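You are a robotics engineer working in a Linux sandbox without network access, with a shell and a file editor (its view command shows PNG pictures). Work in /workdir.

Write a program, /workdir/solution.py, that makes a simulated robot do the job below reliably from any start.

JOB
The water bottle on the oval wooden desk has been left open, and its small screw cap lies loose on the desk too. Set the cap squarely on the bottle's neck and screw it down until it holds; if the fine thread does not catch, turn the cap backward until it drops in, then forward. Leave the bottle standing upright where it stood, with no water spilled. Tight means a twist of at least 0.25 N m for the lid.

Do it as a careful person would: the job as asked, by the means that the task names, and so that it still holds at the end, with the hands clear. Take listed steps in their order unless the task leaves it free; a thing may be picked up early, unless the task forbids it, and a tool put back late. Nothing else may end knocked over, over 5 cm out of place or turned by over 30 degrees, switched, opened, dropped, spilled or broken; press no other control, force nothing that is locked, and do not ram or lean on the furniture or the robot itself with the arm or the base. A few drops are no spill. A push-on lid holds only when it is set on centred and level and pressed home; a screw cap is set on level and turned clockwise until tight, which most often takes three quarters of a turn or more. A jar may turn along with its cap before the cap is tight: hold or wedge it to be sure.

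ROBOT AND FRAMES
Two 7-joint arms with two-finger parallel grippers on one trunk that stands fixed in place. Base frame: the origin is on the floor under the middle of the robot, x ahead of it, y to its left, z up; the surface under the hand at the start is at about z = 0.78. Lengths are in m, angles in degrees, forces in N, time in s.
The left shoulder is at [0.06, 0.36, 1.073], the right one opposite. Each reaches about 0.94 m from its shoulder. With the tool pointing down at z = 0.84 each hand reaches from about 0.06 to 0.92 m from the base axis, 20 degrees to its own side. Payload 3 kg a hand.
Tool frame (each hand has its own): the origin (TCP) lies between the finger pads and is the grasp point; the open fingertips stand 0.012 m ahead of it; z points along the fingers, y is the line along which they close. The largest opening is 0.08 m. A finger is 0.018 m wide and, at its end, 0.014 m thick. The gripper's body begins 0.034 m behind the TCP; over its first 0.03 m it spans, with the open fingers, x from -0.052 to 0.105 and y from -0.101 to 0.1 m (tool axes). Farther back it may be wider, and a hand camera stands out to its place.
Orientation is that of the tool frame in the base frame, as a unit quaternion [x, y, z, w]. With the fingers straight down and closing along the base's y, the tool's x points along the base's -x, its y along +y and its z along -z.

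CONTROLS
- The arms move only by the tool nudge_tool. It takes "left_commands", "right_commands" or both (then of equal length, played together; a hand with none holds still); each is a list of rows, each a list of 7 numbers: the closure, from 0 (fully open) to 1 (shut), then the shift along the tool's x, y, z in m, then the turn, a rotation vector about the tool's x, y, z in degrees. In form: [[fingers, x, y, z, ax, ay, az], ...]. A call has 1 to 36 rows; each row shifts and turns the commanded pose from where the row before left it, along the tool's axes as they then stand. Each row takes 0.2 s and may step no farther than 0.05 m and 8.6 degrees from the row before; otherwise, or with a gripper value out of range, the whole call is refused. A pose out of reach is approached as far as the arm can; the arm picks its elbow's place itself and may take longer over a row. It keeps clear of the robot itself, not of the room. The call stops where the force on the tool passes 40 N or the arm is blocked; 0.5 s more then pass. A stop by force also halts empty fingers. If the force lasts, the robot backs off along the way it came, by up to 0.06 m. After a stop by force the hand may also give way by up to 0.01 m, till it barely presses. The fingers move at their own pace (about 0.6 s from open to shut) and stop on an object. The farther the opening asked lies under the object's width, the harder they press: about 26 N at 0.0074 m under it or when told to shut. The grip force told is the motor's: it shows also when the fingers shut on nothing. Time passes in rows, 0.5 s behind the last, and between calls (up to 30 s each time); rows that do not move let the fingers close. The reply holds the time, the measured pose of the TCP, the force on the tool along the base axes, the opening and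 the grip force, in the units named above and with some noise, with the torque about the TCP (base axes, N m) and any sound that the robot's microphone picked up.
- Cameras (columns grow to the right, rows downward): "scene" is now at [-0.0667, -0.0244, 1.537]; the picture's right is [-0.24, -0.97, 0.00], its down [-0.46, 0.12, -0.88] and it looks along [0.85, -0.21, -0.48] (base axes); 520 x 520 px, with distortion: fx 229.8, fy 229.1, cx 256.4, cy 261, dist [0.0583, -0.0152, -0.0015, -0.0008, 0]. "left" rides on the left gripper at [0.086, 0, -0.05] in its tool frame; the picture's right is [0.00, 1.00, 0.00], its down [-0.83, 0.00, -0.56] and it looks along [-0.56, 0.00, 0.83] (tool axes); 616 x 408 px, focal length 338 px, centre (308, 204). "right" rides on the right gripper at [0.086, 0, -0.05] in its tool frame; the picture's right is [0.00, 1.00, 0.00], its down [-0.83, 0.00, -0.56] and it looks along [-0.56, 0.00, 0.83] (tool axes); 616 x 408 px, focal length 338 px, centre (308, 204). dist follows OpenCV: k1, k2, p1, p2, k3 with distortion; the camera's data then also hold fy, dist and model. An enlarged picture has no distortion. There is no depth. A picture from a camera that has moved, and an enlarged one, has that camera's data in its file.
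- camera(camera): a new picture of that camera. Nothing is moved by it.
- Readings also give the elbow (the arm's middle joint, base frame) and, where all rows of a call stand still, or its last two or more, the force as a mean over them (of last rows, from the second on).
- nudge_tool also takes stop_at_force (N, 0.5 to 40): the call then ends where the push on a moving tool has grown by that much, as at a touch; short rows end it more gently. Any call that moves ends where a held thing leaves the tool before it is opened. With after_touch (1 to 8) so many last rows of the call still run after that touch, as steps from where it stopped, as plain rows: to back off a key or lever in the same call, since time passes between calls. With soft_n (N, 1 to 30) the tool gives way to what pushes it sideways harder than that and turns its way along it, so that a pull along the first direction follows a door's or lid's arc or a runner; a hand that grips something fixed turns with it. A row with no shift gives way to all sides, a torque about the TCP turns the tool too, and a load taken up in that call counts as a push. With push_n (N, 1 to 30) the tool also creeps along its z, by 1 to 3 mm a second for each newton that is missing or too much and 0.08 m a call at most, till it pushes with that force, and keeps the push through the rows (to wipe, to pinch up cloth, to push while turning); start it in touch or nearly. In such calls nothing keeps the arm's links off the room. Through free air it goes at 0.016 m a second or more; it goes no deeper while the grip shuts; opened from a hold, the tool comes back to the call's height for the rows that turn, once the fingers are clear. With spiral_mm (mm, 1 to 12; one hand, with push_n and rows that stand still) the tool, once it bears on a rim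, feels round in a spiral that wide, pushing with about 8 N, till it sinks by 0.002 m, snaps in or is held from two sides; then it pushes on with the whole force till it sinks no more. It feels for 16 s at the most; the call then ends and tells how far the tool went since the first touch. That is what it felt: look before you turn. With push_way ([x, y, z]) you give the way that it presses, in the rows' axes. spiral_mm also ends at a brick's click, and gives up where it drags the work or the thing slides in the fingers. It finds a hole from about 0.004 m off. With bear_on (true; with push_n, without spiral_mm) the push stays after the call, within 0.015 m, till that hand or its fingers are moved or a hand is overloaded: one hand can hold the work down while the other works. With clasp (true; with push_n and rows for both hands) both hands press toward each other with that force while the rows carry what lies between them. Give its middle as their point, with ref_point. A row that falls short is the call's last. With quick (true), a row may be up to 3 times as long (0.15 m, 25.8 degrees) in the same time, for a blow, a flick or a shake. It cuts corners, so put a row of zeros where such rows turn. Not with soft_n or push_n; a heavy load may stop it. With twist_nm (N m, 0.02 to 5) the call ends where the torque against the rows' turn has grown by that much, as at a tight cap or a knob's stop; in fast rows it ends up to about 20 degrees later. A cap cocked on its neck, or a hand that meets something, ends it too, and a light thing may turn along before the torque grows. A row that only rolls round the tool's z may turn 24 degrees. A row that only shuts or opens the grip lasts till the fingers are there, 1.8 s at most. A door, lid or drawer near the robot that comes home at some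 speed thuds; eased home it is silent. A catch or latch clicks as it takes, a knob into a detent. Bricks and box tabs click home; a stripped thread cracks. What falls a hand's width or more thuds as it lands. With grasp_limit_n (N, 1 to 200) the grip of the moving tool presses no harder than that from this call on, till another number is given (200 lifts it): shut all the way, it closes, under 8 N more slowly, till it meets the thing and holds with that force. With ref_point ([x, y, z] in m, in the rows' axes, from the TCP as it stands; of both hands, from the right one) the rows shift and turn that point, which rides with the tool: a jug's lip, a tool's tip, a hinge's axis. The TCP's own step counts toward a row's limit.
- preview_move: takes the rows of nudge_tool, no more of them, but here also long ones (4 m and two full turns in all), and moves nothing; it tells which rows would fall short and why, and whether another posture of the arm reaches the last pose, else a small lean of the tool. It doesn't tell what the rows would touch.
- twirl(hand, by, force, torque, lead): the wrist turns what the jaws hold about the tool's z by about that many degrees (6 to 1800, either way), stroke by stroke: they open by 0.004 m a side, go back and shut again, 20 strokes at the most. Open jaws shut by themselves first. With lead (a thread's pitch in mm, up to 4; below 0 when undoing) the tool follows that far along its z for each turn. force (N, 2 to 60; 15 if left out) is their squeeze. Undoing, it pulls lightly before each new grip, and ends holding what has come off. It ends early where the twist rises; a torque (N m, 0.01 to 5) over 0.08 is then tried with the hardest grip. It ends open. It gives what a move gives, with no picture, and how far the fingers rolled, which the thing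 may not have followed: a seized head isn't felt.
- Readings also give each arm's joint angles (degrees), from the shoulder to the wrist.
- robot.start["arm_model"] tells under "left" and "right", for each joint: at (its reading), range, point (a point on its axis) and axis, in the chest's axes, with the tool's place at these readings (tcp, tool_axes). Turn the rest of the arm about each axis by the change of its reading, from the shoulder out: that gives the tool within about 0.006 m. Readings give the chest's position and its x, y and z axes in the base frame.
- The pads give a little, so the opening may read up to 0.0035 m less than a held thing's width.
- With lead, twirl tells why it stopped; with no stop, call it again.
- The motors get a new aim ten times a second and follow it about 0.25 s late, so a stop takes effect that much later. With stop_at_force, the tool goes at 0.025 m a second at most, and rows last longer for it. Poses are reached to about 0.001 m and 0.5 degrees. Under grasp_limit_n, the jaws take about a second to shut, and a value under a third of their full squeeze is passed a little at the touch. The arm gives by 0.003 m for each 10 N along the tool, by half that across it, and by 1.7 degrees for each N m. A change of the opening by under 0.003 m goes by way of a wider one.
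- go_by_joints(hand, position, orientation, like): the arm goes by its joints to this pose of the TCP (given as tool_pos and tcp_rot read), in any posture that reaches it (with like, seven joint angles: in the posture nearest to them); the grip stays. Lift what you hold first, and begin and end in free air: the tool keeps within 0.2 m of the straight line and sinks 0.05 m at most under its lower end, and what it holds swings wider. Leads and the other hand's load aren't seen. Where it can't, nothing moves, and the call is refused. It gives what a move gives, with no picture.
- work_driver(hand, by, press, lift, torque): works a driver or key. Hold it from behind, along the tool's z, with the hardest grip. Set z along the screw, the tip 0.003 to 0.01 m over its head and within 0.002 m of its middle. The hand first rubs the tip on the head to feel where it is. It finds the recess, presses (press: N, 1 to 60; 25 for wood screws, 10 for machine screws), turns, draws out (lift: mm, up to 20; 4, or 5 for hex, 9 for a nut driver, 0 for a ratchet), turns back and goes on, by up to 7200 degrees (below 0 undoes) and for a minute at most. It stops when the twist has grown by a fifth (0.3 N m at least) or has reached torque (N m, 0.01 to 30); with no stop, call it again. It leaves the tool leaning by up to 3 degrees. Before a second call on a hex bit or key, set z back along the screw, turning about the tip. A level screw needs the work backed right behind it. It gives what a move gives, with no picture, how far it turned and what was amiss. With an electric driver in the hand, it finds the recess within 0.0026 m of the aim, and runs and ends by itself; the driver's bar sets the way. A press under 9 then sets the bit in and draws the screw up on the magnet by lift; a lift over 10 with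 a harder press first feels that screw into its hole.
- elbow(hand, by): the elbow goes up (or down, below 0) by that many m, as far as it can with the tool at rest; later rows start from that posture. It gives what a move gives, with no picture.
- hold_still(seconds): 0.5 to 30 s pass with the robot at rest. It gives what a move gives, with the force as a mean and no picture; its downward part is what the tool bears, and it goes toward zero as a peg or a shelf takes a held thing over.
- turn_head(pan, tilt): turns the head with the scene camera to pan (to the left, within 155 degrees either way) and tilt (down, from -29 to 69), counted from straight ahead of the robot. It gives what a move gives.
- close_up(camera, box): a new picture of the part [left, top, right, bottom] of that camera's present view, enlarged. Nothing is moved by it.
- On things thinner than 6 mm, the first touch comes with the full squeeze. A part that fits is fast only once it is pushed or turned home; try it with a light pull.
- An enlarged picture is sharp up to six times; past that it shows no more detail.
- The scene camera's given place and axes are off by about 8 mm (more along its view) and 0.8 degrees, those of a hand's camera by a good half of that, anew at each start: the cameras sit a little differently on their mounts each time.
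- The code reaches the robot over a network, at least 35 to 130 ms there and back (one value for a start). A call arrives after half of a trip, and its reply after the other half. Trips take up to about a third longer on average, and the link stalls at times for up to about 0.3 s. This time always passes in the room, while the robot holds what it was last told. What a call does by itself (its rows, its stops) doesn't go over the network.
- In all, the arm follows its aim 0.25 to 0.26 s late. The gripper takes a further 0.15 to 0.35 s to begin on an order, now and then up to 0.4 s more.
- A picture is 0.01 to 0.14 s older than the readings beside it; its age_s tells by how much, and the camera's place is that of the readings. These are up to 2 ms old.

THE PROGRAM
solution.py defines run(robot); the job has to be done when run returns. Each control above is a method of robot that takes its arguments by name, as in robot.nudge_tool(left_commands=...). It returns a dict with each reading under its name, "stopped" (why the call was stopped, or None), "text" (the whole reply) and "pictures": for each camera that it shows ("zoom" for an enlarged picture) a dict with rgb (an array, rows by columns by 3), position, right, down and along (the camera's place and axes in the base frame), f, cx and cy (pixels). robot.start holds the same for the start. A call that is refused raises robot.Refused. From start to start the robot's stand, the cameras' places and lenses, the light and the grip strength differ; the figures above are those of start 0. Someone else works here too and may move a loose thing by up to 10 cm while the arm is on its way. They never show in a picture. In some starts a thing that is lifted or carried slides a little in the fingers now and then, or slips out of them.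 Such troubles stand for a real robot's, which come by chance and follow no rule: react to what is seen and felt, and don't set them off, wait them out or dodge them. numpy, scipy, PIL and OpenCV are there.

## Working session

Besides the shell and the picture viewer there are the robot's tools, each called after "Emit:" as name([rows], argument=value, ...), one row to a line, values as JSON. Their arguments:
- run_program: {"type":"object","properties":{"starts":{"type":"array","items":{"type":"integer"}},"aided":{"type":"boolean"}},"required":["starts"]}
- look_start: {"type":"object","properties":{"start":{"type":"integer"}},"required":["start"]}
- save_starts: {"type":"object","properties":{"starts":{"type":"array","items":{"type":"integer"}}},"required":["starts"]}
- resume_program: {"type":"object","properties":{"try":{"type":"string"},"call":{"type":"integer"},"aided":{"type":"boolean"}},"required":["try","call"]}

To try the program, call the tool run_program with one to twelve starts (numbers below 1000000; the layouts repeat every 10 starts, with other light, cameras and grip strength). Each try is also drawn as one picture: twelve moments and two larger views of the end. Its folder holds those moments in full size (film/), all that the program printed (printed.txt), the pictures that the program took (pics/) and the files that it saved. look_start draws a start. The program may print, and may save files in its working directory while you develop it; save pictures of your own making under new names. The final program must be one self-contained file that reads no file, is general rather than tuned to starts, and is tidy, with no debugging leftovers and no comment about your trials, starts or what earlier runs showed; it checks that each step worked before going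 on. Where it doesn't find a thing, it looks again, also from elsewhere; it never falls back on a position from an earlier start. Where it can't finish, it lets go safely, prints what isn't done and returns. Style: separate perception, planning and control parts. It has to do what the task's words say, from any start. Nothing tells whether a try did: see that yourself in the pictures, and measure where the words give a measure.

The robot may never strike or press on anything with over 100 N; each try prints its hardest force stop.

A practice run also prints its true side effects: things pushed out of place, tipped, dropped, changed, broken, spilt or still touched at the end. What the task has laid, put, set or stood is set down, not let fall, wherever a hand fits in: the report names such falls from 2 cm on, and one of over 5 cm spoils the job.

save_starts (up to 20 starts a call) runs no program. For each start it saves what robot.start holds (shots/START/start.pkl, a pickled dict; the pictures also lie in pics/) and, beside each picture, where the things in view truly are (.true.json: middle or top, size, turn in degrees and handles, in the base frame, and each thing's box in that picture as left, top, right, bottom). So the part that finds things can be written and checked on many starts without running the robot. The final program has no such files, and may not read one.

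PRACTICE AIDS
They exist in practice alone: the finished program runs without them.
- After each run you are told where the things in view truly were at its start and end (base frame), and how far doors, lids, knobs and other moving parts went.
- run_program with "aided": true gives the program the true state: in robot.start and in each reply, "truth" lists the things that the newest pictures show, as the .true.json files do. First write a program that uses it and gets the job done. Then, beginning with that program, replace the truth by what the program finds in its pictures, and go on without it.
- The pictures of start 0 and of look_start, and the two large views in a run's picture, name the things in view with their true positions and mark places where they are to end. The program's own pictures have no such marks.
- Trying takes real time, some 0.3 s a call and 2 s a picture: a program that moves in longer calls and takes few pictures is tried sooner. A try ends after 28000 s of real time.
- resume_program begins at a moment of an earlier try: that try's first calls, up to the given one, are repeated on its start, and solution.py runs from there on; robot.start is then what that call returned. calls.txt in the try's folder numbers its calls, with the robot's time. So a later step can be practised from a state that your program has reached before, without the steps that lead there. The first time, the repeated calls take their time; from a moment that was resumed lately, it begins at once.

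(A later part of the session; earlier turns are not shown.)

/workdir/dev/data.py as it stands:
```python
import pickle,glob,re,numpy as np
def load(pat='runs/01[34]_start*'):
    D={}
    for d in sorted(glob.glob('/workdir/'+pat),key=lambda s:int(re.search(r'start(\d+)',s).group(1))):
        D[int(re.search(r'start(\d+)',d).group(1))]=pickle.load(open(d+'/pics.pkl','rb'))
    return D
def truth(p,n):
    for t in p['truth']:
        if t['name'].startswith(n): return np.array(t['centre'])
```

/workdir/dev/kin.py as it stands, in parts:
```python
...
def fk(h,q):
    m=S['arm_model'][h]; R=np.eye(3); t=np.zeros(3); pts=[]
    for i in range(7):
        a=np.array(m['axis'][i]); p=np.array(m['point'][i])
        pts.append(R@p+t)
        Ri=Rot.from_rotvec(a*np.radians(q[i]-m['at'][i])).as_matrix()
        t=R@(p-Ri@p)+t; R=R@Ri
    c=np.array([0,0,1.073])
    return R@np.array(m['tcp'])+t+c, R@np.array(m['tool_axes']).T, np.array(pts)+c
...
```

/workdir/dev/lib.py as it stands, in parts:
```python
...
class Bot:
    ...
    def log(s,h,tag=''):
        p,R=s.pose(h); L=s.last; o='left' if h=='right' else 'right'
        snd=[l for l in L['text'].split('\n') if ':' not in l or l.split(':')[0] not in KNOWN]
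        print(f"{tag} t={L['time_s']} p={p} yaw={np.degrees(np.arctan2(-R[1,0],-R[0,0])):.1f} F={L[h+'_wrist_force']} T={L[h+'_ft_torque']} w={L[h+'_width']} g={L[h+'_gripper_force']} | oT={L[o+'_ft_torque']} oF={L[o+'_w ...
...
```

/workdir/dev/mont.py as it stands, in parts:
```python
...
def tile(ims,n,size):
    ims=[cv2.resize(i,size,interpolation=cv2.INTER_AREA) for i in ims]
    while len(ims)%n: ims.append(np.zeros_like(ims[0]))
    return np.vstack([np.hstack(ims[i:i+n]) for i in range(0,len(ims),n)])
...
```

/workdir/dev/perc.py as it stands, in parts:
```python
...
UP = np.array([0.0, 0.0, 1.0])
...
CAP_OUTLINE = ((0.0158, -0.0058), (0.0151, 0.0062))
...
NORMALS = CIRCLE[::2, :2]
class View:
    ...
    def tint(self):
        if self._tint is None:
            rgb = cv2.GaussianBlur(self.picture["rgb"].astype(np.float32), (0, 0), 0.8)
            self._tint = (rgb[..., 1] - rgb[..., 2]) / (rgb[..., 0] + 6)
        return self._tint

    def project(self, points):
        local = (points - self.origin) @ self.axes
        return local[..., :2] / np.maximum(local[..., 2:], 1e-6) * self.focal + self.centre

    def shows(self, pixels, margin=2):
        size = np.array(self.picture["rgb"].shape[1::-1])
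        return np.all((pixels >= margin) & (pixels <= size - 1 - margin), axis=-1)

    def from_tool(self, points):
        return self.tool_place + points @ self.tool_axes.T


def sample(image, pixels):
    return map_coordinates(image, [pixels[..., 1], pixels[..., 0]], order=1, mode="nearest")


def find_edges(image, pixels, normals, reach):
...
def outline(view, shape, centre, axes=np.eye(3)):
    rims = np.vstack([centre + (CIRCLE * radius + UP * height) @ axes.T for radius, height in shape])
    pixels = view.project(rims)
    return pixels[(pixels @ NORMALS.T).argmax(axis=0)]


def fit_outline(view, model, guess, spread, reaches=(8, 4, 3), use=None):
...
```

View /workdir/dev/v.png

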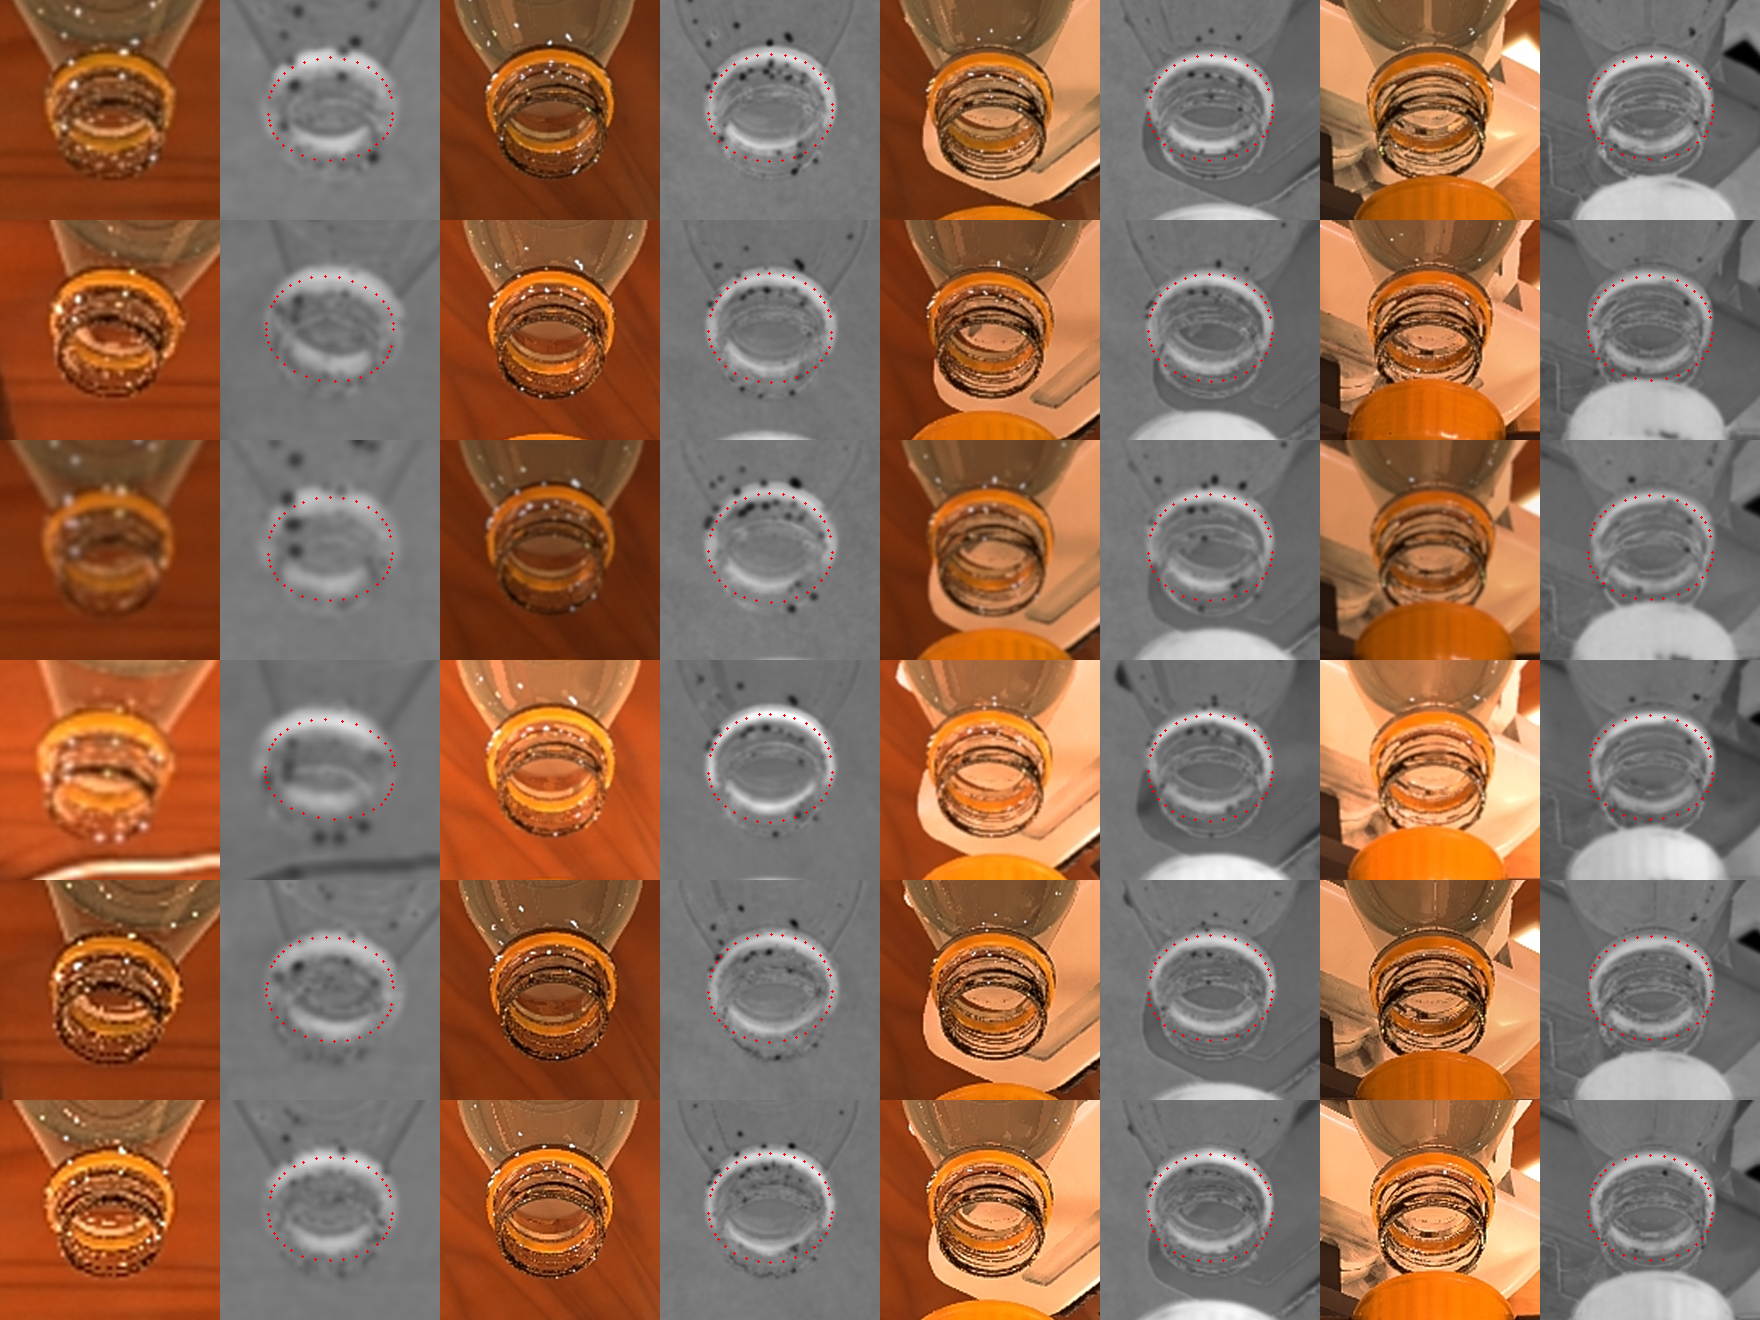

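```bash
cd /workdir/dev; cat > ev3.py <<'E'
from data import *
import perc; from perc import *
np.set_printoptions(linewidth=200,suppress=True)
D=load(); MM=pickle.load(open('MM.pkl','rb'))
def near(view, centre, k=-0.2):
    down = view.project(centre - 0.01 * UP) - view.project(centre)
    return NORMALS @ down > k * np.linalg.norm(down)
R=[]
for s,P in D.items():
    row=[]
    for p in P:
        if p['tag'] not in('survey','neck'): continue
        v=View(p['pic'],MM[s]); B=truth(p,'water')*[1,1,0]+[0,0,0.979]
        # x, y(tool), radius free
        q,sc=fit_outline(v,lambda c:outline(v,((c[2],-0.002),(c[2],0.002)),np.r_[c[:2],B[2]]),np.r_[B[:2],0.0157],[.02,.02,.002],use=near(v,B),reaches=(6,4,3))
        q2,sc2=fit_outline(v,lambda c:outline(v,((0.0157,-0.002),(0.0157,0.002)),np.r_[c[:2],B[2]]),B[:2],[.02,.02],use=near(v,B),reaches=(6,4,3))
        row.append(np.r_[(v.tool_axes.T@np.r_[q[:2]-B[:2],0])[:2]*1e3,q[2]*1e3,sc,(v.tool_axes.T@np.r_[q2[:2]-B[:2],0])[:2]*1e3,sc2])
    R.append(row[:5]); print(s,*[np.round(r[4:],1) for r in row])
print(np.round(np.mean(R,0),2)); print(np.round(np.std(R,0),2))
E
python3 ev3.py
```

```text
0 [1.4 0.1 0.9] [1.2 0.1 0.9] [-0.9 -0.2  0.9] [-0.8  0.3  1. ] [-0.7  0.5  0.8]
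2 [2.2 1.5 0.9] [0.6 0.5 0.9] [-0.9 -0.3  0.9] [-0.2  0.3  0.8] [-0.8  0.   0.9]
3 [1.6 0.6 0.9] [1.6 0.6 0.9] [ 0.1 -0.1  0.9] [-0.3  1.2  0.9] [-0.7  0.9  0.9]
4 [ 1.9 -1.4  0.9] [1.1 0.3 1. ] [-0.3 -0.3  1. ] [-0.6  0.8  1. ] [-0.6  0.7  0.9]
5 [0.  0.6 0.9] [-0.9  0.8  0.8] [-1.1  0.2  0.8] [-1.7  0.9  0.9] [-1.   0.9  0.8]
6 [1.  0.3 0.9] [ 0.1 -0.1  0.9] [ 0.1 -0.2  1. ] [-0.8  1.   1. ] [-0.5  1.2  0.9]
7 [2.6 0.8 0.9] [0.5 0.5 1. ] [-1.2  0.3  1. ] [-1.9 -0.1  1. ] [-1.9 -0.1  0.9]
8 [ 3.5 -1.   0.9] [1.7 0.7 0.9] [-0.6 -0.   0.9] [-0.8  0.6  0.9] [-1.3  0.6  0.9]
9 [-2.1  1.2  1. ] [-1.5 -0.1  1. ] [-1.3 -0.2  0.9] [-0.3 -0.4  0.9] [-0.5 -0.3  0.6]
10 [-0.3 -2.2  0.9] [0.1 0.1 0.9] [-0.9 -0.6  0.9] [-1.1  0.6  0.9] [-1.2  1.   0.9]
11 [0.5 1.  0.9] [-0.1  1.   0.9] [-1.3  0.5  0.9] [-1.7  0.7  0.9] [-1.1  0.4  0.7]
12 [ 0.6 -1.6  0.9] [1.1 0.2 1. ] [-0.9 -0.4  0.9] [-0.9  0.8  0.9] [-0.8  1.3  0.8]
13 [ 0.1 -0.8  1. ] [-0.2 -0.1  0.9] [-0.2 -0.   1. ] [-0.7  1.2  0.9] [-0.6  1.1  0.8]
14 [-1.3 -2.2  0.9] [0.2 0.3 0.8] [-1.2  0.4  0.9] [-1.5  0.1  1. ] [-1.2  0.3  0.9]
15 [2.1 0.8 0.9] [0.4 0.3 0.8] [-0.7 -0.7  0.9] [-0.7 -0.   0.8] [-0.4  0.4  0.9]
16 [-0.3 -2.4  0.9] [-0.6 -0.8  1. ] [-0.9 -1.3  1. ] [ 0.4 -0.4  0.8] [0.4 0.1 0.8]
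17 [3.2 0.6 1. ] [0.7 0.9 1. ] [-0.5  0.7  1. ] [-1.5  1.3  0.9] [-2.1  1.   0.9]
18 [1.  1.9 0.9] [-0.3  1.   0.9] [-1.7 -0.5  1. ] [-0.6 -0.2  0.8] [-0.7  0.4  0.8]
[[-0.7  -0.41 16.96  0.96  0.98 -0.12  0.91]
 [-0.26  0.31 16.12  0.92  0.32  0.34  0.9 ]
 [-0.76 -0.15 15.67  0.93 -0.8  -0.14  0.93]
 [-0.3   0.45 15.24  0.93 -0.87  0.48  0.9 ]
 [-0.37  0.47 15.31  0.88 -0.87  0.58  0.84]]
[[1.35 1.31 0.27 0.04 1.45 1.34 0.04]
 [0.91 0.41 0.15 0.06 0.84 0.44 0.06]
 [0.51 0.49 0.14 0.03 0.47 0.46 0.04]
 [0.71 0.51 0.15 0.05 0.58 0.54 0.05]
 [0.66 0.44 0.24 0.06 0.55 0.46 0.07]]
```

```bash
cd /workdir/dev; cat > ev4.py <<'E'
from data import *
import perc; from perc import *
import time
np.set_printoptions(linewidth=200,suppress=True)
D=load(); MM=pickle.load(open('MM.pkl','rb'))
def round_patches(view, height, inner, outer, count=3):
    cell=0.002
    steps=np.arange(-0.6,0.6,cell)
    grid=np.dstack(np.meshgrid(view.origin[0]+steps,view.origin[1]+steps,[height]))
    pixels=view.project(grid)
    flat=cv2.GaussianBlur(sample(view.tint,pixels),(0,0),0.7)
    def shifted(offset):
        return cv2.warpAffine(flat,np.c_[np.eye(2),-offset/cell],flat.shape)
    contrast=np.sort([shifted(inner*w)-shifted(outer*w) for w in NORMALS[::6]],axis=0)
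    response=contrast[1:6].mean(axis=0)*view.shows(pixels,8)
    out=[]
    for _ in range(count):
        i=np.unravel_index(response.argmax(),response.shape)
        out.append((grid[i],response[i])); response[np.linalg.norm(grid-grid[i],axis=-1)<0.02]=0
    return out
for name,tn,h,ri,ro in(('cap','lid',0.7865,0.012,0.026),('ring','water',0.979,0.014,0.023)):
  for idx in ((0,2,3,4) if name=='cap' else (0,1,8,10)):
    rows=[]
    for s,P in D.items():
        p=P[idx]; v=View(p['pic'],MM[s]); T=truth(P[0] if idx<9 else p,tn)
        t=time.time(); c=round_patches(v,h,ri,ro); t=time.time()-t
        d=[np.linalg.norm(q[:2]-T[:2]) for q,r in c]
        good=[r for (q,r),e in zip(c,d) if e<0.008]; bad=[r for (q,r),e in zip(c,d) if e>=0.008]
        rows.append([good[0] if good else 0,bad[0],min(d)])
    rows=np.array(rows); print(name,idx,round(t,2),'good',np.round(rows[:,0],2),'\n   bad',np.round(rows[:,1],2),'maxerr',rows[:,2].max().round(4))
E
python3 ev4.py
```

```text
cap 0 0.16 good [0.21 0.2  0.18 0.26 0.19 0.23 0.23 0.19 0.18 0.18 0.22 0.19 0.2  0.21 0.2  0.18 0.22 0.18] 
   bad [0.06 0.06 0.06 0.06 0.07 0.06 0.06 0.06 0.06 0.06 0.06 0.06 0.06 0.06 0.07 0.06 0.06 0.06] maxerr 0.0045
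cap 2 0.16 good [0.21 0.21 0.2  0.28 0.2  0.22 0.23 0.2  0.2  0.2  0.23 0.21 0.22 0.24 0.21 0.2  0.22 0.19] 
   bad [0.03 0.02 0.02 0.02 0.02 0.03 0.13 0.02 0.02 0.03 0.05 0.03 0.02 0.02 0.05 0.02 0.05 0.08] maxerr 0.0028
cap 3 0.17 good [0.22 0.2  0.2  0.3  0.2  0.24 0.24 0.22 0.2  0.2  0.23 0.2  0.22 0.23 0.21 0.2  0.23 0.2 ] 
   bad [0.01 0.07 0.07 0.08 0.04 0.1  0.08 0.07 0.1  0.01 0.01 0.01 0.01 0.01 0.01 0.03 0.01 0.01] maxerr 0.0033
cap 4 0.17 good [0.21 0.19 0.19 0.24 0.19 0.21 0.23 0.19 0.19 0.2  0.21 0.19 0.2  0.2  0.2  0.19 0.19 0.18] 
   bad [0.01 0.01 0.01 0.01 0.02 0.01 0.01 0.01 0.01 0.02 0.01 0.01 0.01 0.02 0.01 0.01 0.02 0.01] maxerr 0.0035
ring 0 0.18 good [0.04 0.04 0.03 0.04 0.04 0.05 0.04 0.04 0.04 0.05 0.04 0.04 0.05 0.05 0.04 0.04 0.04 0.04] 
   bad [0.01 0.02 0.01 0.02 0.01 0.02 0.01 0.02 0.01 0.01 0.02 0.01 0.01 0.02 0.01 0.01 0.02 0.01] maxerr 0.0042
ring 1 0.19 good [0. 0. 0. 0. 0. 0. 0. 0. 0. 0. 0. 0. 0. 0. 0. 0. 0. 0.] 
   bad [0.01 0.01 0.01 0.02 0.01 0.01 0.01 0.01 0.01 0.01 0.01 0.01 0.01 0.01 0.01 0.01 0.01 0.01] maxerr 0.2236
ring 8 0.19 good [0.05 0.05 0.05 0.08 0.05 0.06 0.04 0.05 0.04 0.06 0.05 0.06 0.05 0.06 0.06 0.05 0.06 0.05] 
   bad [0.04 0.05 0.03 0.11 0.04 0.07 0.06 0.03 0.03 0.03 0.07 0.04 0.05 0.06 0.04 0.03 0.05 0.03] maxerr 0.0033
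ring 10 0.18 good [0.06 0.06 0.05 0.06 0.07 0.06 0.06 0.05 0.05 0.06 0.07 0.05 0.06 0.07 0.06 0.05 0.06 0.05] 
   bad [0.05 0.05 0.04 0.08 0.04 0.07 0.07 0.05 0.04 0.04 0.06 0.04 0.05 0.06 0.04 0.04 0.06 0.04] maxerr 0.0031
```

```bash
cd /workdir/dev; cat > ev5.py <<'E'
from data import *
import perc; from perc import *
import sys
np.set_printoptions(linewidth=220,suppress=True)
D=load(); MM=pickle.load(open('MM.pkl','rb'))
def near(view, centre, k=-0.2):
    down = view.project(centre - 0.01 * UP) - view.project(centre)
    return NORMALS @ down > k * np.linalg.norm(down)
def fit2(view, model, guess, spread, reaches=(8, 4, 3), use=None, lin=True):
    guess, spread = np.asarray(guess, float), np.asarray(spread, float)
    params = guess
    use = np.ones(len(NORMALS), bool) if use is None else use
    red=cv2.GaussianBlur(view.picture["rgb"][...,0].astype(np.float32), (0, 0), 0.8)+6
    for reach in reaches:
        pixels = model(params)
        edges, strength = find_edges(view.tint, pixels, NORMALS, reach)
        good = use & (strength > 0.012) & view.shows(pixels)
        if good.sum() < 8:
            return params, 0.0
        if lin and reach==reaches[-1]:
            t=np.median(sample(view.tint,edges[good]))
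            edges,_=find_edges((view.tint-t)*red,pixels,NORMALS,reach)
        def misfit(p):
            return np.sum((model(p) - edges) * NORMALS, axis=1)[good]
        params = least_squares(lambda p: np.r_[misfit(p), (p - guess) / spread], params,
                               loss="soft_l1", f_scale=0.7, x_scale=spread).x
    return params, np.sum(np.abs(misfit(params)) < 1.8) / use.sum()
if __name__=='__main__':
  for lin in (0,1):
    R=[]
    for s,P in D.items():
        row=[]
        for p in P:
            if p['tag'] not in('survey','neck'): continue
            v=View(p['pic'],MM[s]); B=truth(p,'water')*[1,1,0]+[0,0,0.979]
            q,sc=fit2(v,lambda c:outline(v,((c[2],-0.002),(c[2],0.002)),np.r_[c[:2],B[2]]),np.r_[B[:2],0.0157],[.02,.02,.002],use=near(v,B),reaches=(6,4,3),lin=lin)
            q2,sc2=fit2(v,lambda c:outline(v,((0.0157,-0.002),(0.0157,0.002)),np.r_[c[:2],B[2]]),B[:2],[.02,.02],use=near(v,B),reaches=(6,4,3),lin=lin)
            row.append(np.r_[(v.tool_axes.T@np.r_[q[:2]-B[:2],0])[:2]*1e3,q[2]*1e3,sc,(v.tool_axes.T@np.r_[q2[:2]-B[:2],0])[:2]*1e3,sc2])
        R.append(row[:5])
    print(np.round(np.c_[np.mean(R,0),np.std(R,0)],2))
  # in-hand
  for lin in (0,1):
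    R=[]
    for s,P in D.items():
        row=[]
        for p in P[5:13]:
            if p['hand']!='right': continue
            v=View(p['pic'],MM[s])
            def model(q):
                ax=v.tool_axes@Rotation.from_rotvec([0,np.pi+q[3],0]).as_matrix()
                return outline(v,CAP_OUTLINE,v.from_tool(q[:3]),ax)
            q,sc=fit2(v,model,[0,0,0.0085,0],[.004,.004,.004,.15],reaches=(14,8,4,3),lin=lin)
            T=truth(p,'lid'); T=p['pose'][1].T@(T-p['pose'][0])*1e3 if T is not None else np.full(3,np.nan)
            row.append(np.r_[q[:3]*1e3,np.degrees(q[3]),sc,T])
        R.append(row)
        if lin: print(s,*[np.round(r,1) for r in (row[1],row[3],row[5])])
    R=np.array(R); E=np.dstack([R[...,:3]-R[...,5:],R[...,3:5]])
    print(np.round(np.c_[np.nanmean(E,0),np.nanstd(E,0)],2))
E
python3 ev5.py
```

```text
[[-0.7  -0.41 16.96  0.96  0.98 -0.12  0.91  1.35  1.31  0.27  0.04  1.45  1.34  0.04]
 [-0.26  0.31 16.12  0.92  0.32  0.34  0.9   0.91  0.41  0.15  0.06  0.84  0.44  0.06]
 [-0.76 -0.15 15.67  0.93 -0.8  -0.14  0.93  0.51  0.49  0.14  0.03  0.47  0.46  0.04]
 [-0.3   0.45 15.24  0.93 -0.87  0.48  0.9   0.71  0.51  0.15  0.05  0.58  0.54  0.05]
 [-0.37  0.47 15.31  0.88 -0.87  0.58  0.84  0.66  0.44  0.24  0.06  0.55  0.46  0.07]]
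[[-1.44 -0.58 17.    0.96  0.23 -0.26  0.91  1.29  1.27  0.3   0.04  1.43  1.32  0.04]
 [-0.86  0.24 16.01  0.97 -0.43  0.24  0.95  0.62  0.41  0.13  0.03  0.66  0.41  0.04]
 [-1.11 -0.16 15.64  0.95 -1.17 -0.14  0.94  0.51  0.49  0.09  0.03  0.52  0.47  0.03]
 [-0.77  0.4  15.33  0.94 -1.21  0.45  0.91  0.58  0.5   0.1   0.03  0.53  0.54  0.05]
 [-0.88  0.39 15.42  0.89 -1.23  0.54  0.85  0.53  0.44  0.24  0.08  0.47  0.46  0.05]]
[[ 0.39 -0.2  -0.34 -0.5   0.94  0.71  0.16  0.66  1.07  0.05]
 [ 0.15 -0.03  0.84 -0.31  0.91  0.61  0.23  0.51  1.26  0.06]
 [-0.46 -0.12  1.25  1.23  0.87  0.4   0.34  0.48  0.68  0.05]
 [-0.21  0.04  1.08 -1.07  0.93  0.5   0.41  0.41  0.56  0.03]
 [-0.88 -0.04  1.2  -0.97  0.91  0.5   0.26  0.46  0.89  0.05]
 [-0.98 -0.    1.31  0.1   0.92  0.49  0.32  0.39  0.81  0.04]
 [-0.88 -0.14  1.29  0.18  0.89  0.48  0.31  0.46  0.75  0.05]]
0 [-1.5 -0.1 10.3 -0.4  1.  -0.3  0.1  8.7] [-1.7 -0.  10.5 -1.4  1.  -0.5 -0.4  8.9] [-1.8  0.1 10.6 -0.8  1.  -0.5  0.2  8.9]
2 [-0.4 -0.1  9.5 -0.1  0.9  0.1  0.   8.3] [-1.4 -0.1 11.8 -0.2  1.  -0.6 -0.3 10.4] [-1.7 -0.1 12.1 -0.1  0.9 -0.2  0.5 10.4]
3 [-0.  -0.2 10.  -3.1  0.9  0.5  0.4  8.6] [-0.7 -0.1 10.9 -2.4  1.   0.7  0.1  8.6] [-1.   0.  11.  -0.1  0.9  0.8  0.3  8.8]
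4 [-0.8 -0.1 10.2  0.3  1.   0.1 -0.1  8.4] [-1.8 -0.  12.  -1.1  1.  -0.5 -0.2 10. ] [-1.9  0.1 12.  -0.1  0.9  0.3  0.2 10. ]
5 [-0.9 -0.1  9.8 -1.2  1.   1.1  0.2  7.8] [-1.1 -0.1  9.8 -1.4  1.   0.3  0.5  8.1] [-0.6 -0.1  9.7 -0.7  0.9  0.5 -0.1  7.9]
6 [-1.4 -0.   9.4  0.2  1.  -0.4 -0.4  7.6] [-1.7 -0.   9.5 -0.6  1.  -0.8 -0.2  8.1] [-1.6  0.   9.6 -0.2  0.9 -0.1 -0.4  8. ]
7 [-0.6 -0.2  9.6  0.3  0.9 -0.3 -0.3  8.1] [-1.4 -0.1 10.1 -1.1  0.9 -0.4  0.5  8.5] [-2.4 -0.3 10.8 -0.9  0.9  0.3 -0.2  8.9]
8 [1.  0.1 8.1 0.3 0.8 0.7 0.  7.6] [-1.  -0.1  9.9 -1.9  1.   0.4 -0.2  7.3] [-0.9 -0.1  9.6  1.   0.8  0.5  0.1  7.5]
9 [-1.7 -0.2 10.7 -0.6  1.  -0.1 -0.3  8.5] [-1.9 -0.1 10.8 -0.6  0.9 -0.3  0.3  9.1] [-1.5 -0.1 10.6 -0.2  1.  -0.1  0.4  8.7]
10 [-1.3  0.   9.1 -1.1  1.  -0.2 -0.2  7.5] [-1.6  0.1  9.3 -1.9  1.  -0.9 -0.3  8.5] [-1.8  0.   9.6 -1.6  1.   0.2  0.2  7.6]
11 [-1.1 -0.2  9.7 -0.7  1.  -0.3 -0.2  8.2] [-2.  -0.2 11.4 -1.4  1.  -0.4  0.8  9.6] [-1.7 -0.1 11.4 -0.9  0.9 -0.3  0.2  9.9]
12 [-1.5  0.1 10.1 -0.7  1.  -0.4 -0.2  8.3] [-2.   0.  10.3 -1.4  1.  -0.2 -0.3  9. ] [-2.   0.2 10.5 -1.   1.   0.   0.   8.9]
13 [-1.8 -0.   9.7 -0.7  1.  -0.4  0.   7.5] [-3.7 -0.1 11.7 -1.3  1.  -2.3 -0.2  9.9] [-3.4 -0.  11.8 -0.7  1.  -2.   0.1 10.3]
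14 [-1.4  0.   9.5 -0.3  1.  -0.7  0.3  8.1] [-2.1  0.  10.  -1.8  1.  -0.7  0.3  8.8] [-1.8  0.1  9.8 -0.3  0.9 -0.9 -0.2  8.5]
15 [-0.3 -0.1  9.6  0.2  1.  -0.1  0.4  8.2] [-1.7 -0.1 11.3 -1.3  1.   0.2 -0.1  9.4] [-1.8  0.  11.4 -0.3  1.  -0.5  0.2  9.4]
16 [-1.4  0.  10.4 -0.1  1.  -0.  -0.1  8.6] [-1.5  0.1 10.5 -0.4  1.   0.2  0.3  9. ] [-1.2  0.1 10.4 -0.   1.  -0.4  0.1  9.2]
17 [-1.  -0.   9.6  0.   0.9  0.  -0.3  8.1] [-1.2  0.1  9.6 -0.8  0.9  0.6  0.1  8.3] [-1.4  0.1  9.8 -1.   0.9 -0.5 -0.6  8. ]
18 [ 0.1 -0.1 10.1 -0.6  1.   0.7 -0.1  8.8] [-0.  -0.  10.2 -0.8  0.9  0.9 -0.4  8.9] [-0.3 -0.1 10.4 -0.8  1.   0.8 -0.4  9.4]
[[-0.67 -0.15  0.49 -0.31  0.96  0.53  0.15  0.47  0.62  0.03]
 [-0.89 -0.03  1.6  -0.46  0.96  0.53  0.23  0.37  0.77  0.04]
 [-0.64 -0.11  1.28  1.51  0.89  0.33  0.34  0.42  0.5   0.04]
 [-1.34 -0.05  1.63 -1.2   0.96  0.33  0.38  0.4   0.55  0.03]
 [-1.73 -0.09  1.64 -1.4   0.97  0.31  0.26  0.41  0.49  0.02]
 [-1.49 -0.04  1.71 -0.48  0.93  0.46  0.3   0.32  0.54  0.05]
 [-1.32 -0.19  1.62 -0.14  0.91  0.41  0.3   0.42  0.46  0.04]]
```

```bash
cd /workdir/dev; cat > ev6.py <<'E'
from ev5 import *
# global fit of shapes + tool-frame camera shift on collected linear edges
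obs=[]
def edges_of(v,pixels,use):
    red=cv2.GaussianBlur(v.picture["rgb"][...,0].astype(np.float32), (0, 0), 0.8)+6
    e,st=find_edges(v.tint,pixels,NORMALS,3); good=use&(st>0.012)&v.shows(pixels)
    t=np.median(sample(v.tint,e[good])); e,_=find_edges((v.tint-t)*red,pixels,NORMALS,3)
    return e,good
allu=np.ones(len(NORMALS),bool)
for s,P in D.items():
    for i,p in enumerate(P[:13]):
        if p['hand']!='right': continue
        v=View(p['pic'],MM[s])
        if 1<=i<=5:
            C=truth(P[1],'lid')*[1,1,0]+[0,0,0.7865]
            m=lambda c:outline(v,CAP_OUTLINE,np.r_[c,C[2]])
            q,sc=fit2(v,m,C[:2],[.02,.02]); obs.append(('cap',v,C,*edges_of(v,m(q),allu)))
        if i in(8,10,11,12):
            C=truth(p,'lid')
            m=lambda q:outline(v,CAP_OUTLINE,v.from_tool(q))
            q,sc=fit2(v,m,[0,0,0.0085],[.004]*3,reaches=(14,8,4,3)); obs.append(('cap',v,C,*edges_of(v,m(q),allu)))
        if i in(8,10,11,12):
            B=truth(p,'water')*[1,1,0]+[0,0,0.979]
            m=lambda c:outline(v,((c[2],-0.002),(c[2],0.002)),np.r_[c[:2],B[2]])
            q,sc=fit2(v,m,np.r_[B[:2],0.0157],[.02,.02,.002],use=near(v,B),reaches=(6,4,3)); obs.append(('ring',v,B,*edges_of(v,m(q),near(v,B))))
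def res(x,free):
    out=[]
    for k,v,C,e,g in obs:
        sh=((x[0],x[1]),(x[2],x[3])) if k=='cap' else ((x[4],x[5]-0.002),(x[4],x[5]+0.002))
        out.append(np.sum((outline(v,sh,C+free*v.tool_axes@x[6:9])-e)*NORMALS,1)[g]*np.linalg.norm(C-v.origin)/v.focal*1e3)
    return np.concatenate(out)
for free in (0,1):
    r=least_squares(res,[0.0158,-0.0058,0.0151,0.0062,0.0157,0,0,0,0],args=(free,),loss='soft_l1',f_scale=0.7,x_scale=1e-3)
    print(np.round(r.x*1e3,2),r.cost,np.median(np.abs(r.fun)))
import json
m=pickle.load(open('../shots/0/start.pkl','rb'))['arm_model']
for h in m: 
    if h in('left','right'): print(h,m[h]['range'],np.array(m[h]['axis'][6])@np.array(m[h]['tool_axes'])[2],m[h]['point'][1])
print(m.keys())
E
python3 ev6.py
```

```text
[15.72 -6.12 14.24  6.14 15.47  1.23  0.    0.    0.  ] 2612.245312391308 0.41720585292886947
[15.3  21.21 14.48 33.19 15.23 29.19  1.19 -0.06 26.61] 2355.8584396423958 0.40339517315091666
left [[-164.0, 164.0], [-99.0, 99.0], [-164.0, 164.0], [6.0, 174.0], [-164.0, 164.0], [-33.0, 179.0], [-209.0, 119.0]] -1.00000002 [0.06, 0.36, 0.0]
right [[-164.0, 164.0], [-99.0, 99.0], [-164.0, 164.0], [6.0, 174.0], [-164.0, 164.0], [-33.0, 179.0], [-209.0, 119.0]] 1.00000001 [0.06, -0.36, 0.0]
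dict_keys(['left', 'right'])
```

```bash
mkdir -p /workdir/src; cd /workdir/src; cat > 1_head.py <<'E'
"""Screw the loose cap onto the open water bottle.

One hand picks the cap up, sets it on the neck and turns it tight, while the other holds the bottle.
Perception turns pictures into places, planning turns places into poses, control moves the hands,
and the job strings the steps together and checks each of them.
Lengths are in m, angles in degrees, forces in N and twists in N m.
"""
import cv2
import numpy as np
from scipy.ndimage import gaussian_filter1d, map_coordinates
from scipy.optimize import least_squares
from scipy.spatial.transform import Rotation

UP = np.array([0.0, 0.0, 1.0])
DESK_GUESS = 0.78

# The cap and the bottle. Heights count from the desk; an outline lists rims as (radius, height over the middle).
CAP_RADIUS = 0.016
CAP_HEIGHT = 0.013
CAP_OUTLINE = ((0.0157, -0.0061), (0.0142, 0.0061))
BOTTLE_RADIUS = 0.032
RIM_HEIGHT = 0.213
RING_HEIGHT = 0.2002
RING_RADIUS = 0.0155
RING_HALF_WIDTH = 0.002
CLOSED_CAP_HEIGHT = 0.210

# The hand, in the tool frame.
FULL_OPENING = 0.08
FINGERTIP = 0.0124
PAD_CORNER = np.array([0.0088, 0.0097, 0.0096])
GRIP_POINT = np.array([0.0, 0.0, 0.0085])
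CAMERA_PLACE = np.array([0.0862, 0.0, -0.0505])
CAMERA_AXES = Rotation.from_euler("YZ", [-34.2, 90], degrees=True).as_matrix()
MOUNT_SPREAD = np.array([0.003, 0.003, 0.006, 0.006, 0.006, 0.006])


class Trouble(Exception):
    """A step did not work."""


def distance(a, b):
    """The horizontal distance of two places."""
    return float(np.linalg.norm(a[:2] - b[:2]))


def at_height(place, height):
    return np.array([place[0], place[1], height])


E
cat > 2_perception.py <<'E'
# ---------------------------------------------------------------- perception

ANGLES = np.linspace(0, 2 * np.pi, 144, endpoint=False)
CIRCLE = np.c_[np.cos(ANGLES), np.sin(ANGLES), np.zeros(len(ANGLES))]
NORMALS = CIRCLE[::2, :2]


class Camera:
    """A hand camera as it stood for one picture, corrected by the error of its mount (shift, turn)."""

    def __init__(self, picture, mount):
        given = Rotation.from_matrix(np.c_[picture["right"], picture["down"], picture["along"]]).as_matrix()
        self.tool_axes = given @ CAMERA_AXES.T
        self.tool_place = picture["position"] - self.tool_axes @ CAMERA_PLACE
        self.origin = picture["position"] + given @ mount[:3]
        self.axes = given @ Rotation.from_rotvec(mount[3:]).as_matrix()
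        self.focal = picture["f"]
        self.centre = np.array([picture["cx"], picture["cy"]]) - 0.5
        self.size = np.array(picture["rgb"].shape[1::-1])

    def project(self, points):
        local = (points - self.origin) @ self.axes
        return local[..., :2] / np.maximum(local[..., 2:], 1e-6) * self.focal + self.centre

    def shows(self, pixels, margin=2):
        return np.all((pixels >= margin) & (pixels <= self.size - 1 - margin), axis=-1)

    def from_tool(self, points):
        return self.tool_place + points @ self.tool_axes.T


class View(Camera):
    """A picture with its camera. The yellow cap and the yellow ring under the thread have a high tint."""

    def __init__(self, picture, mount):
        super().__init__(picture, mount)
        rgb = cv2.GaussianBlur(picture["rgb"].astype(np.float32), (0, 0), 0.8)
        self.red = rgb[..., 0] + 6
        self.tint = (rgb[..., 1] - rgb[..., 2]) / self.red


def sample(image, pixels):
    return map_coordinates(image, [pixels[..., 1], pixels[..., 0]], order=1, mode="nearest")


def find_edges(image, pixels, normals, reach):
    """Where the image falls most steeply along each normal, within reach of its pixel, and how steeply."""
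    steps = np.arange(-reach, reach + 0.01, 0.25)
    line = pixels[:, None] + steps[None, :, None] * normals[:, None]
    across = (normals[:, ::-1] * [1, -1])[:, None]
    profile = np.mean([sample(image, line + k * across) for k in (-1, 0, 1)], axis=0)
    fall = -4 * gaussian_filter1d(profile, 2.5, axis=1, order=1, mode="nearest")
    return pixels + steps[fall.argmax(axis=1), None] * normals, fall.max(axis=1)


def pad_edges(camera):
    """Pixels along two edges of each open finger pad, with their outward normals."""
    shares = np.linspace(0, 1, 10)[:, None]
    pixels, normals = [], []
    for side in (-1, 1):
        corner = (PAD_CORNER + [0, FULL_OPENING / 2, 0]) * [1, side, 1]
        inward, back = np.array([0, -side, 0]), np.array([0, 0, -1])
        for way, length, other in ((inward, 0.005, back), (back, 0.014, inward)):
            line = camera.project(camera.from_tool(corner + way * (0.0015 + length * shares)))
            along = line[-1] - line[0]
            normal = np.array([along[1], -along[0]]) / np.linalg.norm(along)
            into_pad = camera.project(camera.from_tool(corner + 0.003 * other)) - line[0]
            pixels.append(line)
            normals.append(np.tile(-np.sign(normal @ into_pad) * normal, (len(shares), 1)))
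    return np.vstack(pixels), np.vstack(normals)


def calibrate_mount(picture):
    """The error of a camera's mount, from where it sees its own open fingers; None if they are not clear."""
    dark = -np.log(cv2.GaussianBlur(picture["rgb"][..., 0].astype(np.float32), (0, 0), 0.8) + 40)
    mount = np.zeros(6)
    pixels, normals = pad_edges(Camera(picture, mount))
    shifts = np.stack(np.meshgrid(np.arange(-50, 51), np.arange(-40, 41)), axis=-1).reshape(-1, 1, 2)
    edges = []
    for pad in np.split(np.arange(len(pixels)), 2):
        moved = pixels[pad] + shifts
        contrast = sample(dark, moved - 2.5 * normals[pad]) - sample(dark, moved + 2.5 * normals[pad])
        weaker_edge = np.minimum(*[edge.mean(axis=1) for edge in np.split(contrast, 2, axis=1)])
        edges.append(moved[weaker_edge.argmax()])
    edges = np.vstack(edges)

    def misfit(mount):
        model, normal = pad_edges(Camera(picture, mount))
        return np.sum((model - edges) * normal, axis=1)

    for reach in (4, 3, None):
        mount = least_squares(lambda m: np.r_[misfit(m), 2 * m / MOUNT_SPREAD], mount,
                              loss="soft_l1", x_scale=MOUNT_SPREAD).x
        if reach:
            edges, _ = find_edges(dark, *pad_edges(Camera(picture, mount)), reach)
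    sound = np.mean(np.abs(misfit(mount)) < 1.2) > 0.8 and np.all(np.abs(mount) < 4.5 * MOUNT_SPREAD)
    return mount if sound else None


def outline(camera, rims, middle, axes=np.eye(3)):
    """The silhouette of a round thing: its outermost pixel along each of the NORMALS."""
    points = np.vstack([middle + (CIRCLE * radius + UP * height) @ axes.T for radius, height in rims])
    pixels = camera.project(points)
    return pixels[(pixels @ NORMALS.T).argmax(axis=0)]


def fit_outline(view, model, guess, spread, reaches=(8, 4, 3), use=None):
    """Fit model(parameters) to the edges of the tint. Gives the parameters and the share of the outline found."""
    guess, spread = np.asarray(guess, float), np.asarray(spread, float)
    use = np.ones(len(NORMALS), bool) if use is None else use
    params = guess

    def misfit(params):
        return np.sum((model(params) - edges) * NORMALS, axis=1)[good]

    for reach in reaches:
        pixels = model(params)
        edges, steepness = find_edges(view.tint, pixels, NORMALS, reach)
        good = use & (steepness > 0.012) & view.shows(pixels)
        if good.sum() < 8:
            return params, 0.0
        if reach == reaches[-1]:
            # Blur shifts the edges of a colour ratio toward the darker side, but not those of a colour difference.
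            level = np.median(sample(view.tint, edges[good]))
            edges, _ = find_edges((view.tint - level) * view.red, pixels, NORMALS, reach)
        params = least_squares(lambda p: np.r_[misfit(p), (p - guess) / spread], params,
                               loss="soft_l1", f_scale=0.7, x_scale=spread).x
    return params, np.sum(np.abs(misfit(params)) < 1.8) / use.sum()


def round_patches(view, height, inner, outer, least):
    """Places on a level plane where the tint at radius inner exceeds that at radius outer all around."""
    cell = 0.002
    steps = np.arange(-0.6, 0.6, cell)
    grid = np.dstack(np.meshgrid(view.origin[0] + steps, view.origin[1] + steps, [height]))
    pixels = view.project(grid)
    plane = cv2.GaussianBlur(sample(view.tint, pixels), (0, 0), 0.7)

    def shifted(offset):
        return cv2.warpAffine(plane, np.c_[np.eye(2), -offset / cell], plane.shape)

    contrasts = np.sort([shifted(inner * way) - shifted(outer * way) for way in NORMALS[::6]], axis=0)
    response = contrasts[1:6].mean(axis=0) * view.shows(pixels, margin=8)
    places = []
    while len(places) < 5 and response.max() > least:
        places.append(grid[np.unravel_index(response.argmax(), response.shape)])
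        response[np.linalg.norm(grid - places[-1], axis=-1) < 0.02] = 0
    return places


def capture_reaches(view, place):
    """Edge search ranges in pixels, the first wide enough for a guess that is 4 mm off."""
    first = 0.004 * view.focal / np.linalg.norm(place - view.origin)
    return max(first, 5), max(first / 2, 4), 3


def find_cap(view, desk):
    """The middle of the cap where it lies on the desk, or None."""
    height = desk + CAP_HEIGHT / 2

    def model(p):
        return outline(view, np.array(CAP_OUTLINE) * p[2], at_height(p, height))

    for place in round_patches(view, height, 0.012, 0.026, least=0.09):
        params, share = fit_outline(view, model, [*place[:2], 1], [0.02, 0.02, 0.1], capture_reaches(view, place))
        if share > 0.55 and 0.87 < params[2] < 1.15:
            return at_height(params, height)
    return None


def find_neck(view, desk):
    """The middle of the ring on the bottle's neck, or None. Only its near half shows undistorted."""
    height = desk + RING_HEIGHT
    in_fingers = view.project(view.from_tool(GRIP_POINT))

    def model(p):
        return outline(view, ((p[2], -RING_HALF_WIDTH), (p[2], RING_HALF_WIDTH)), at_height(p, height))

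    best, best_share = None, 0.65
    for place in round_patches(view, height, 0.014, 0.023, least=0.02):
        pixel = view.project(place)
        if np.linalg.norm(pixel - in_fingers) < 0.17 * view.focal:
            continue
        down = view.project(place - 0.01 * UP) - pixel
        near_half = NORMALS @ down > -0.2 * np.linalg.norm(down)
        params, share = fit_outline(view, model, [*place[:2], RING_RADIUS], [0.02, 0.02, 0.002],
                                    capture_reaches(view, place), near_half)
        if share > best_share and 0.92 < params[2] / RING_RADIUS < 1.2:
            best, best_share = at_height(params, height), share
    return best


def find_held_cap(view, guess):
    """The middle of the cap in the tool frame and its tilt in the fingers, or None."""
    def model(p):
        axes = view.tool_axes @ Rotation.from_euler("y", 180 + p[3], degrees=True).as_matrix()
        return outline(view, CAP_OUTLINE, view.from_tool(p[:3]), axes)

    fits = [fit_outline(view, model, [*guess, 0], [0.004, 0.001, 0.004, 8], reaches)
            for reaches in ((5, 4, 3), (14, 8, 4, 3), (28, 14, 8, 4, 3))]
    params, share = max(fits, key=lambda fit: fit[1])
    return (params[:3], params[3]) if share > 0.6 else None


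def find_cap_on_neck(view, neck):
    """The ring's middle and the height of the cap's middle when the cap sits on the neck, or None."""
    top_radius, top = CAP_OUTLINE[1]

    def model(p):
        rims = ((RING_RADIUS, -RING_HALF_WIDTH), (CAP_OUTLINE[0][0], p[2] - top), (top_radius, p[2] + top))
        return outline(view, rims, at_height(p, neck[2]))

    params, share = fit_outline(view, model, [*neck[:2], CLOSED_CAP_HEIGHT - RING_HEIGHT],
                                [0.005, 0.005, 0.005], (14, 8, 4, 3))
    return (at_height(params, neck[2]), neck[2] + params[2]) if share > 0.6 else None


E
cd /workdir/dev; cat > ev7.py <<'E'
from data import *
exec(open('../src/1_head.py').read()+open('../src/2_perception.py').read())
import perc,time
print(np.abs(CAMERA_AXES-perc.CAMERA_AXES).max())
np.set_printoptions(linewidth=220,suppress=True)
D=load(); MM=pickle.load(open('MM.pkl','rb'))
N=np.full(2,np.nan)
def st(name,R):
    R=np.array(R,float); print(name,'miss',np.isnan(R[...,0]).sum(0)); print(np.round(np.c_[np.nanmean(R,0),np.nanstd(R,0),np.nanmax(np.abs(R),0)],2))
Rc=[];Rn=[];Rh=[];t=time.time()
for s,P in D.items():
    C=truth(P[1],'lid'); rc=[];rn=[];rh=[]
    for i,p in enumerate(P):
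        if p['hand']!='right': continue
        v=View(p['pic'],MM[s])
        c=find_cap(v,0.78); n=find_neck(v,0.78); B=truth(p,'water'); B=truth(P[0],'water') if B is None else B
        f=lambda c,C:N if c is None else (v.tool_axes.T@np.r_[c[:2]-C[:2],0])[:2]*1e3
        if i<=5: rc.append(f(c,C))
        elif i>6 and c is not None: print('false cap',s,i,c)
        if i in(0,8,10,11,12): rn.append(f(n,B))
        elif n is not None and distance(n,B)>0.004: print('false neck',s,i,n)
        if 6<=i<=12:
            h=find_held_cap(v,GRIP_POINT); T=truth(p,'lid')
            rh.append(np.full(4,np.nan) if h is None or T is None else np.r_[(h[0]-p['pose'][1].T@(T-p['pose'][0]))*1e3,h[1]])
        if p['tag']=='seated': h=find_held_cap(v,GRIP_POINT); print('seated',np.round(h[0]*1e3,1),round(h[1],1),np.round(p['pose'][1].T@(truth(p,'lid')-p['pose'][0])*1e3,1))
        if p['tag']=='done' or (i==8 and s<3): print(p['tag'],find_cap_on_neck(v,at_height(B,0.9802)),B)
    Rc.append(rc);Rn.append(rn);Rh.append(rh)
st('cap',Rc);st('neck',Rn);st('held',Rh);print(time.time()-t)
E
python3 ev7.py
```

```text
2.220446049250313e-16
neck (array([ 0.71014003, -0.04933902,  0.9802    ]), np.float64(0.9815733633137029)) [ 0.71  -0.05   0.886]
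seated [ 0.3 -0.   8.8] 0.9 [ 0.2 -0.1  9.2]
done (array([ 0.70830136, -0.05087799,  0.9802    ]), np.float64(0.9903065408917756)) [ 0.708 -0.05   0.887]
done (array([ 0.7081175 , -0.05086174,  0.9802    ]), np.float64(0.9897689732749295)) [ 0.708 -0.05   0.887]
neck (array([ 0.71215413, -0.09618856,  0.9802    ]), np.float64(0.9761020440617955)) [ 0.71  -0.1    0.886]
seated [ 0.5 -0.   9.8] 1.9 [ 0.1 -0.1  9.9]
done (array([ 0.70980162, -0.09981051,  0.9802    ]), np.float64(0.9896533199063569)) [ 0.71  -0.1    0.886]
false neck 2 15 [ 0.71201983 -0.09638371  0.9802    ]
done (array([ 0.70963186, -0.09987452,  0.9802    ]), np.float64(0.9894503899113914)) [ 0.71  -0.1    0.887]
false neck 3 7 [ 0.60211908 -0.0267837   0.9802    ]
seated [0.8 0.  9.1] 1.1 [0.5 0.4 8.8]
done (array([ 0.70969985, -0.05083714,  0.9802    ]), np.float64(0.9899145965003978)) [ 0.71  -0.05   0.886]
done (array([ 0.71033599, -0.05086603,  0.9802    ]), np.float64(0.9894871965474246)) [ 0.71  -0.05   0.886]
seated [0.2 0.1 9.9] 1.3 [0.5 0.2 9.8]
done (array([ 0.75880025, -0.10039837,  0.9802    ]), np.float64(0.9897601964905015)) [ 0.759 -0.1    0.886]
false neck 4 15 [ 0.76190749 -0.09696189  0.9802    ]
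done (array([ 0.75892032, -0.10051368,  0.9802    ]), np.float64(0.9895096004932123)) [ 0.759 -0.1    0.886]
false cap 5 7 [ 0.70050483 -0.30554484  0.7865    ]
false neck 5 13 [ 0.74863897 -0.13148803  0.9802    ]
seated [ 1.4 -0.1  7.7] 0.9 [0.5 0.5 8.2]
done (array([ 0.71009898, -0.09964797,  0.9802    ]), np.float64(0.9899200662911936)) [ 0.71  -0.1    0.887]
done (array([ 0.71037118, -0.09934381,  0.9802    ]), np.float64(0.9895136402036094)) [ 0.71  -0.1    0.887]
seated [ 0.2 -0.   7.8] 1.3 [-0.3  0.3  8. ]
done (array([ 0.71082854, -0.05016746,  0.9802    ]), np.float64(0.9899951956467734)) [ 0.71  -0.05   0.887]
done (array([ 0.71093901, -0.05032984,  0.9802    ]), np.float64(0.9894192500761805)) [ 0.71  -0.05   0.887]
false cap 11 7 [ 0.72966471 -0.3329725   0.7865    ]
false neck 15 7 [ 0.6047877  -0.07201901  0.9802    ]
false neck 16 7 [ 0.60006842 -0.03511872  0.9802    ]
false cap 18 7 [ 0.6611627  -0.32544918  0.7865    ]
cap miss [0 0 0 0 0 0]
[[ 0.68 -0.03  1.81  2.    3.24  4.05]
 [ 0.68  0.12  0.99  0.93  2.09  2.22]
 [ 0.25 -0.27  0.98  0.87  2.03  1.84]
 [ 0.05 -0.25  0.58  0.51  1.27  1.36]
 [-0.17 -0.25  0.46  0.42  1.15  0.96]
 [-0.31 -0.25  0.36  0.39  0.85  0.74]]
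neck miss [0 0 0 0 0]
[[-0.31 -0.42  1.32  1.31  2.23  2.78]
 [-0.01  0.23  0.65  0.41  1.31  0.83]
 [-0.17 -0.14  0.52  0.49  1.27  1.36]
 [ 0.23  0.4   0.58  0.52  1.03  1.11]
 [ 0.37  0.37  0.5   0.44  1.37  1.16]]
held miss [0 0 0 0 0 0]
[[ 0.85 -0.01 -0.26 -0.03  0.44  0.23  0.34  0.99  1.51  0.5   0.87  2.64]
 [ 1.1  -0.16 -0.52  2.35  0.42  0.35  0.48  0.69  1.72  0.96  1.42  3.05]
 [ 0.21 -0.14  0.02 -0.57  0.45  0.4   0.33  0.38  1.07  1.05  0.61  1.27]
 [-0.31 -0.17  0.12 -0.96  0.4   0.27  0.37  0.47  1.21  0.74  0.89  1.85]
 [ 0.41 -0.07 -0.23  0.63  0.45  0.28  0.33  0.67  0.97  0.52  0.77  1.87]
 [ 0.46 -0.21 -0.26  0.6   0.29  0.32  0.37  1.12  0.98  0.83  0.89  3.07]]
115.15576720237732
```

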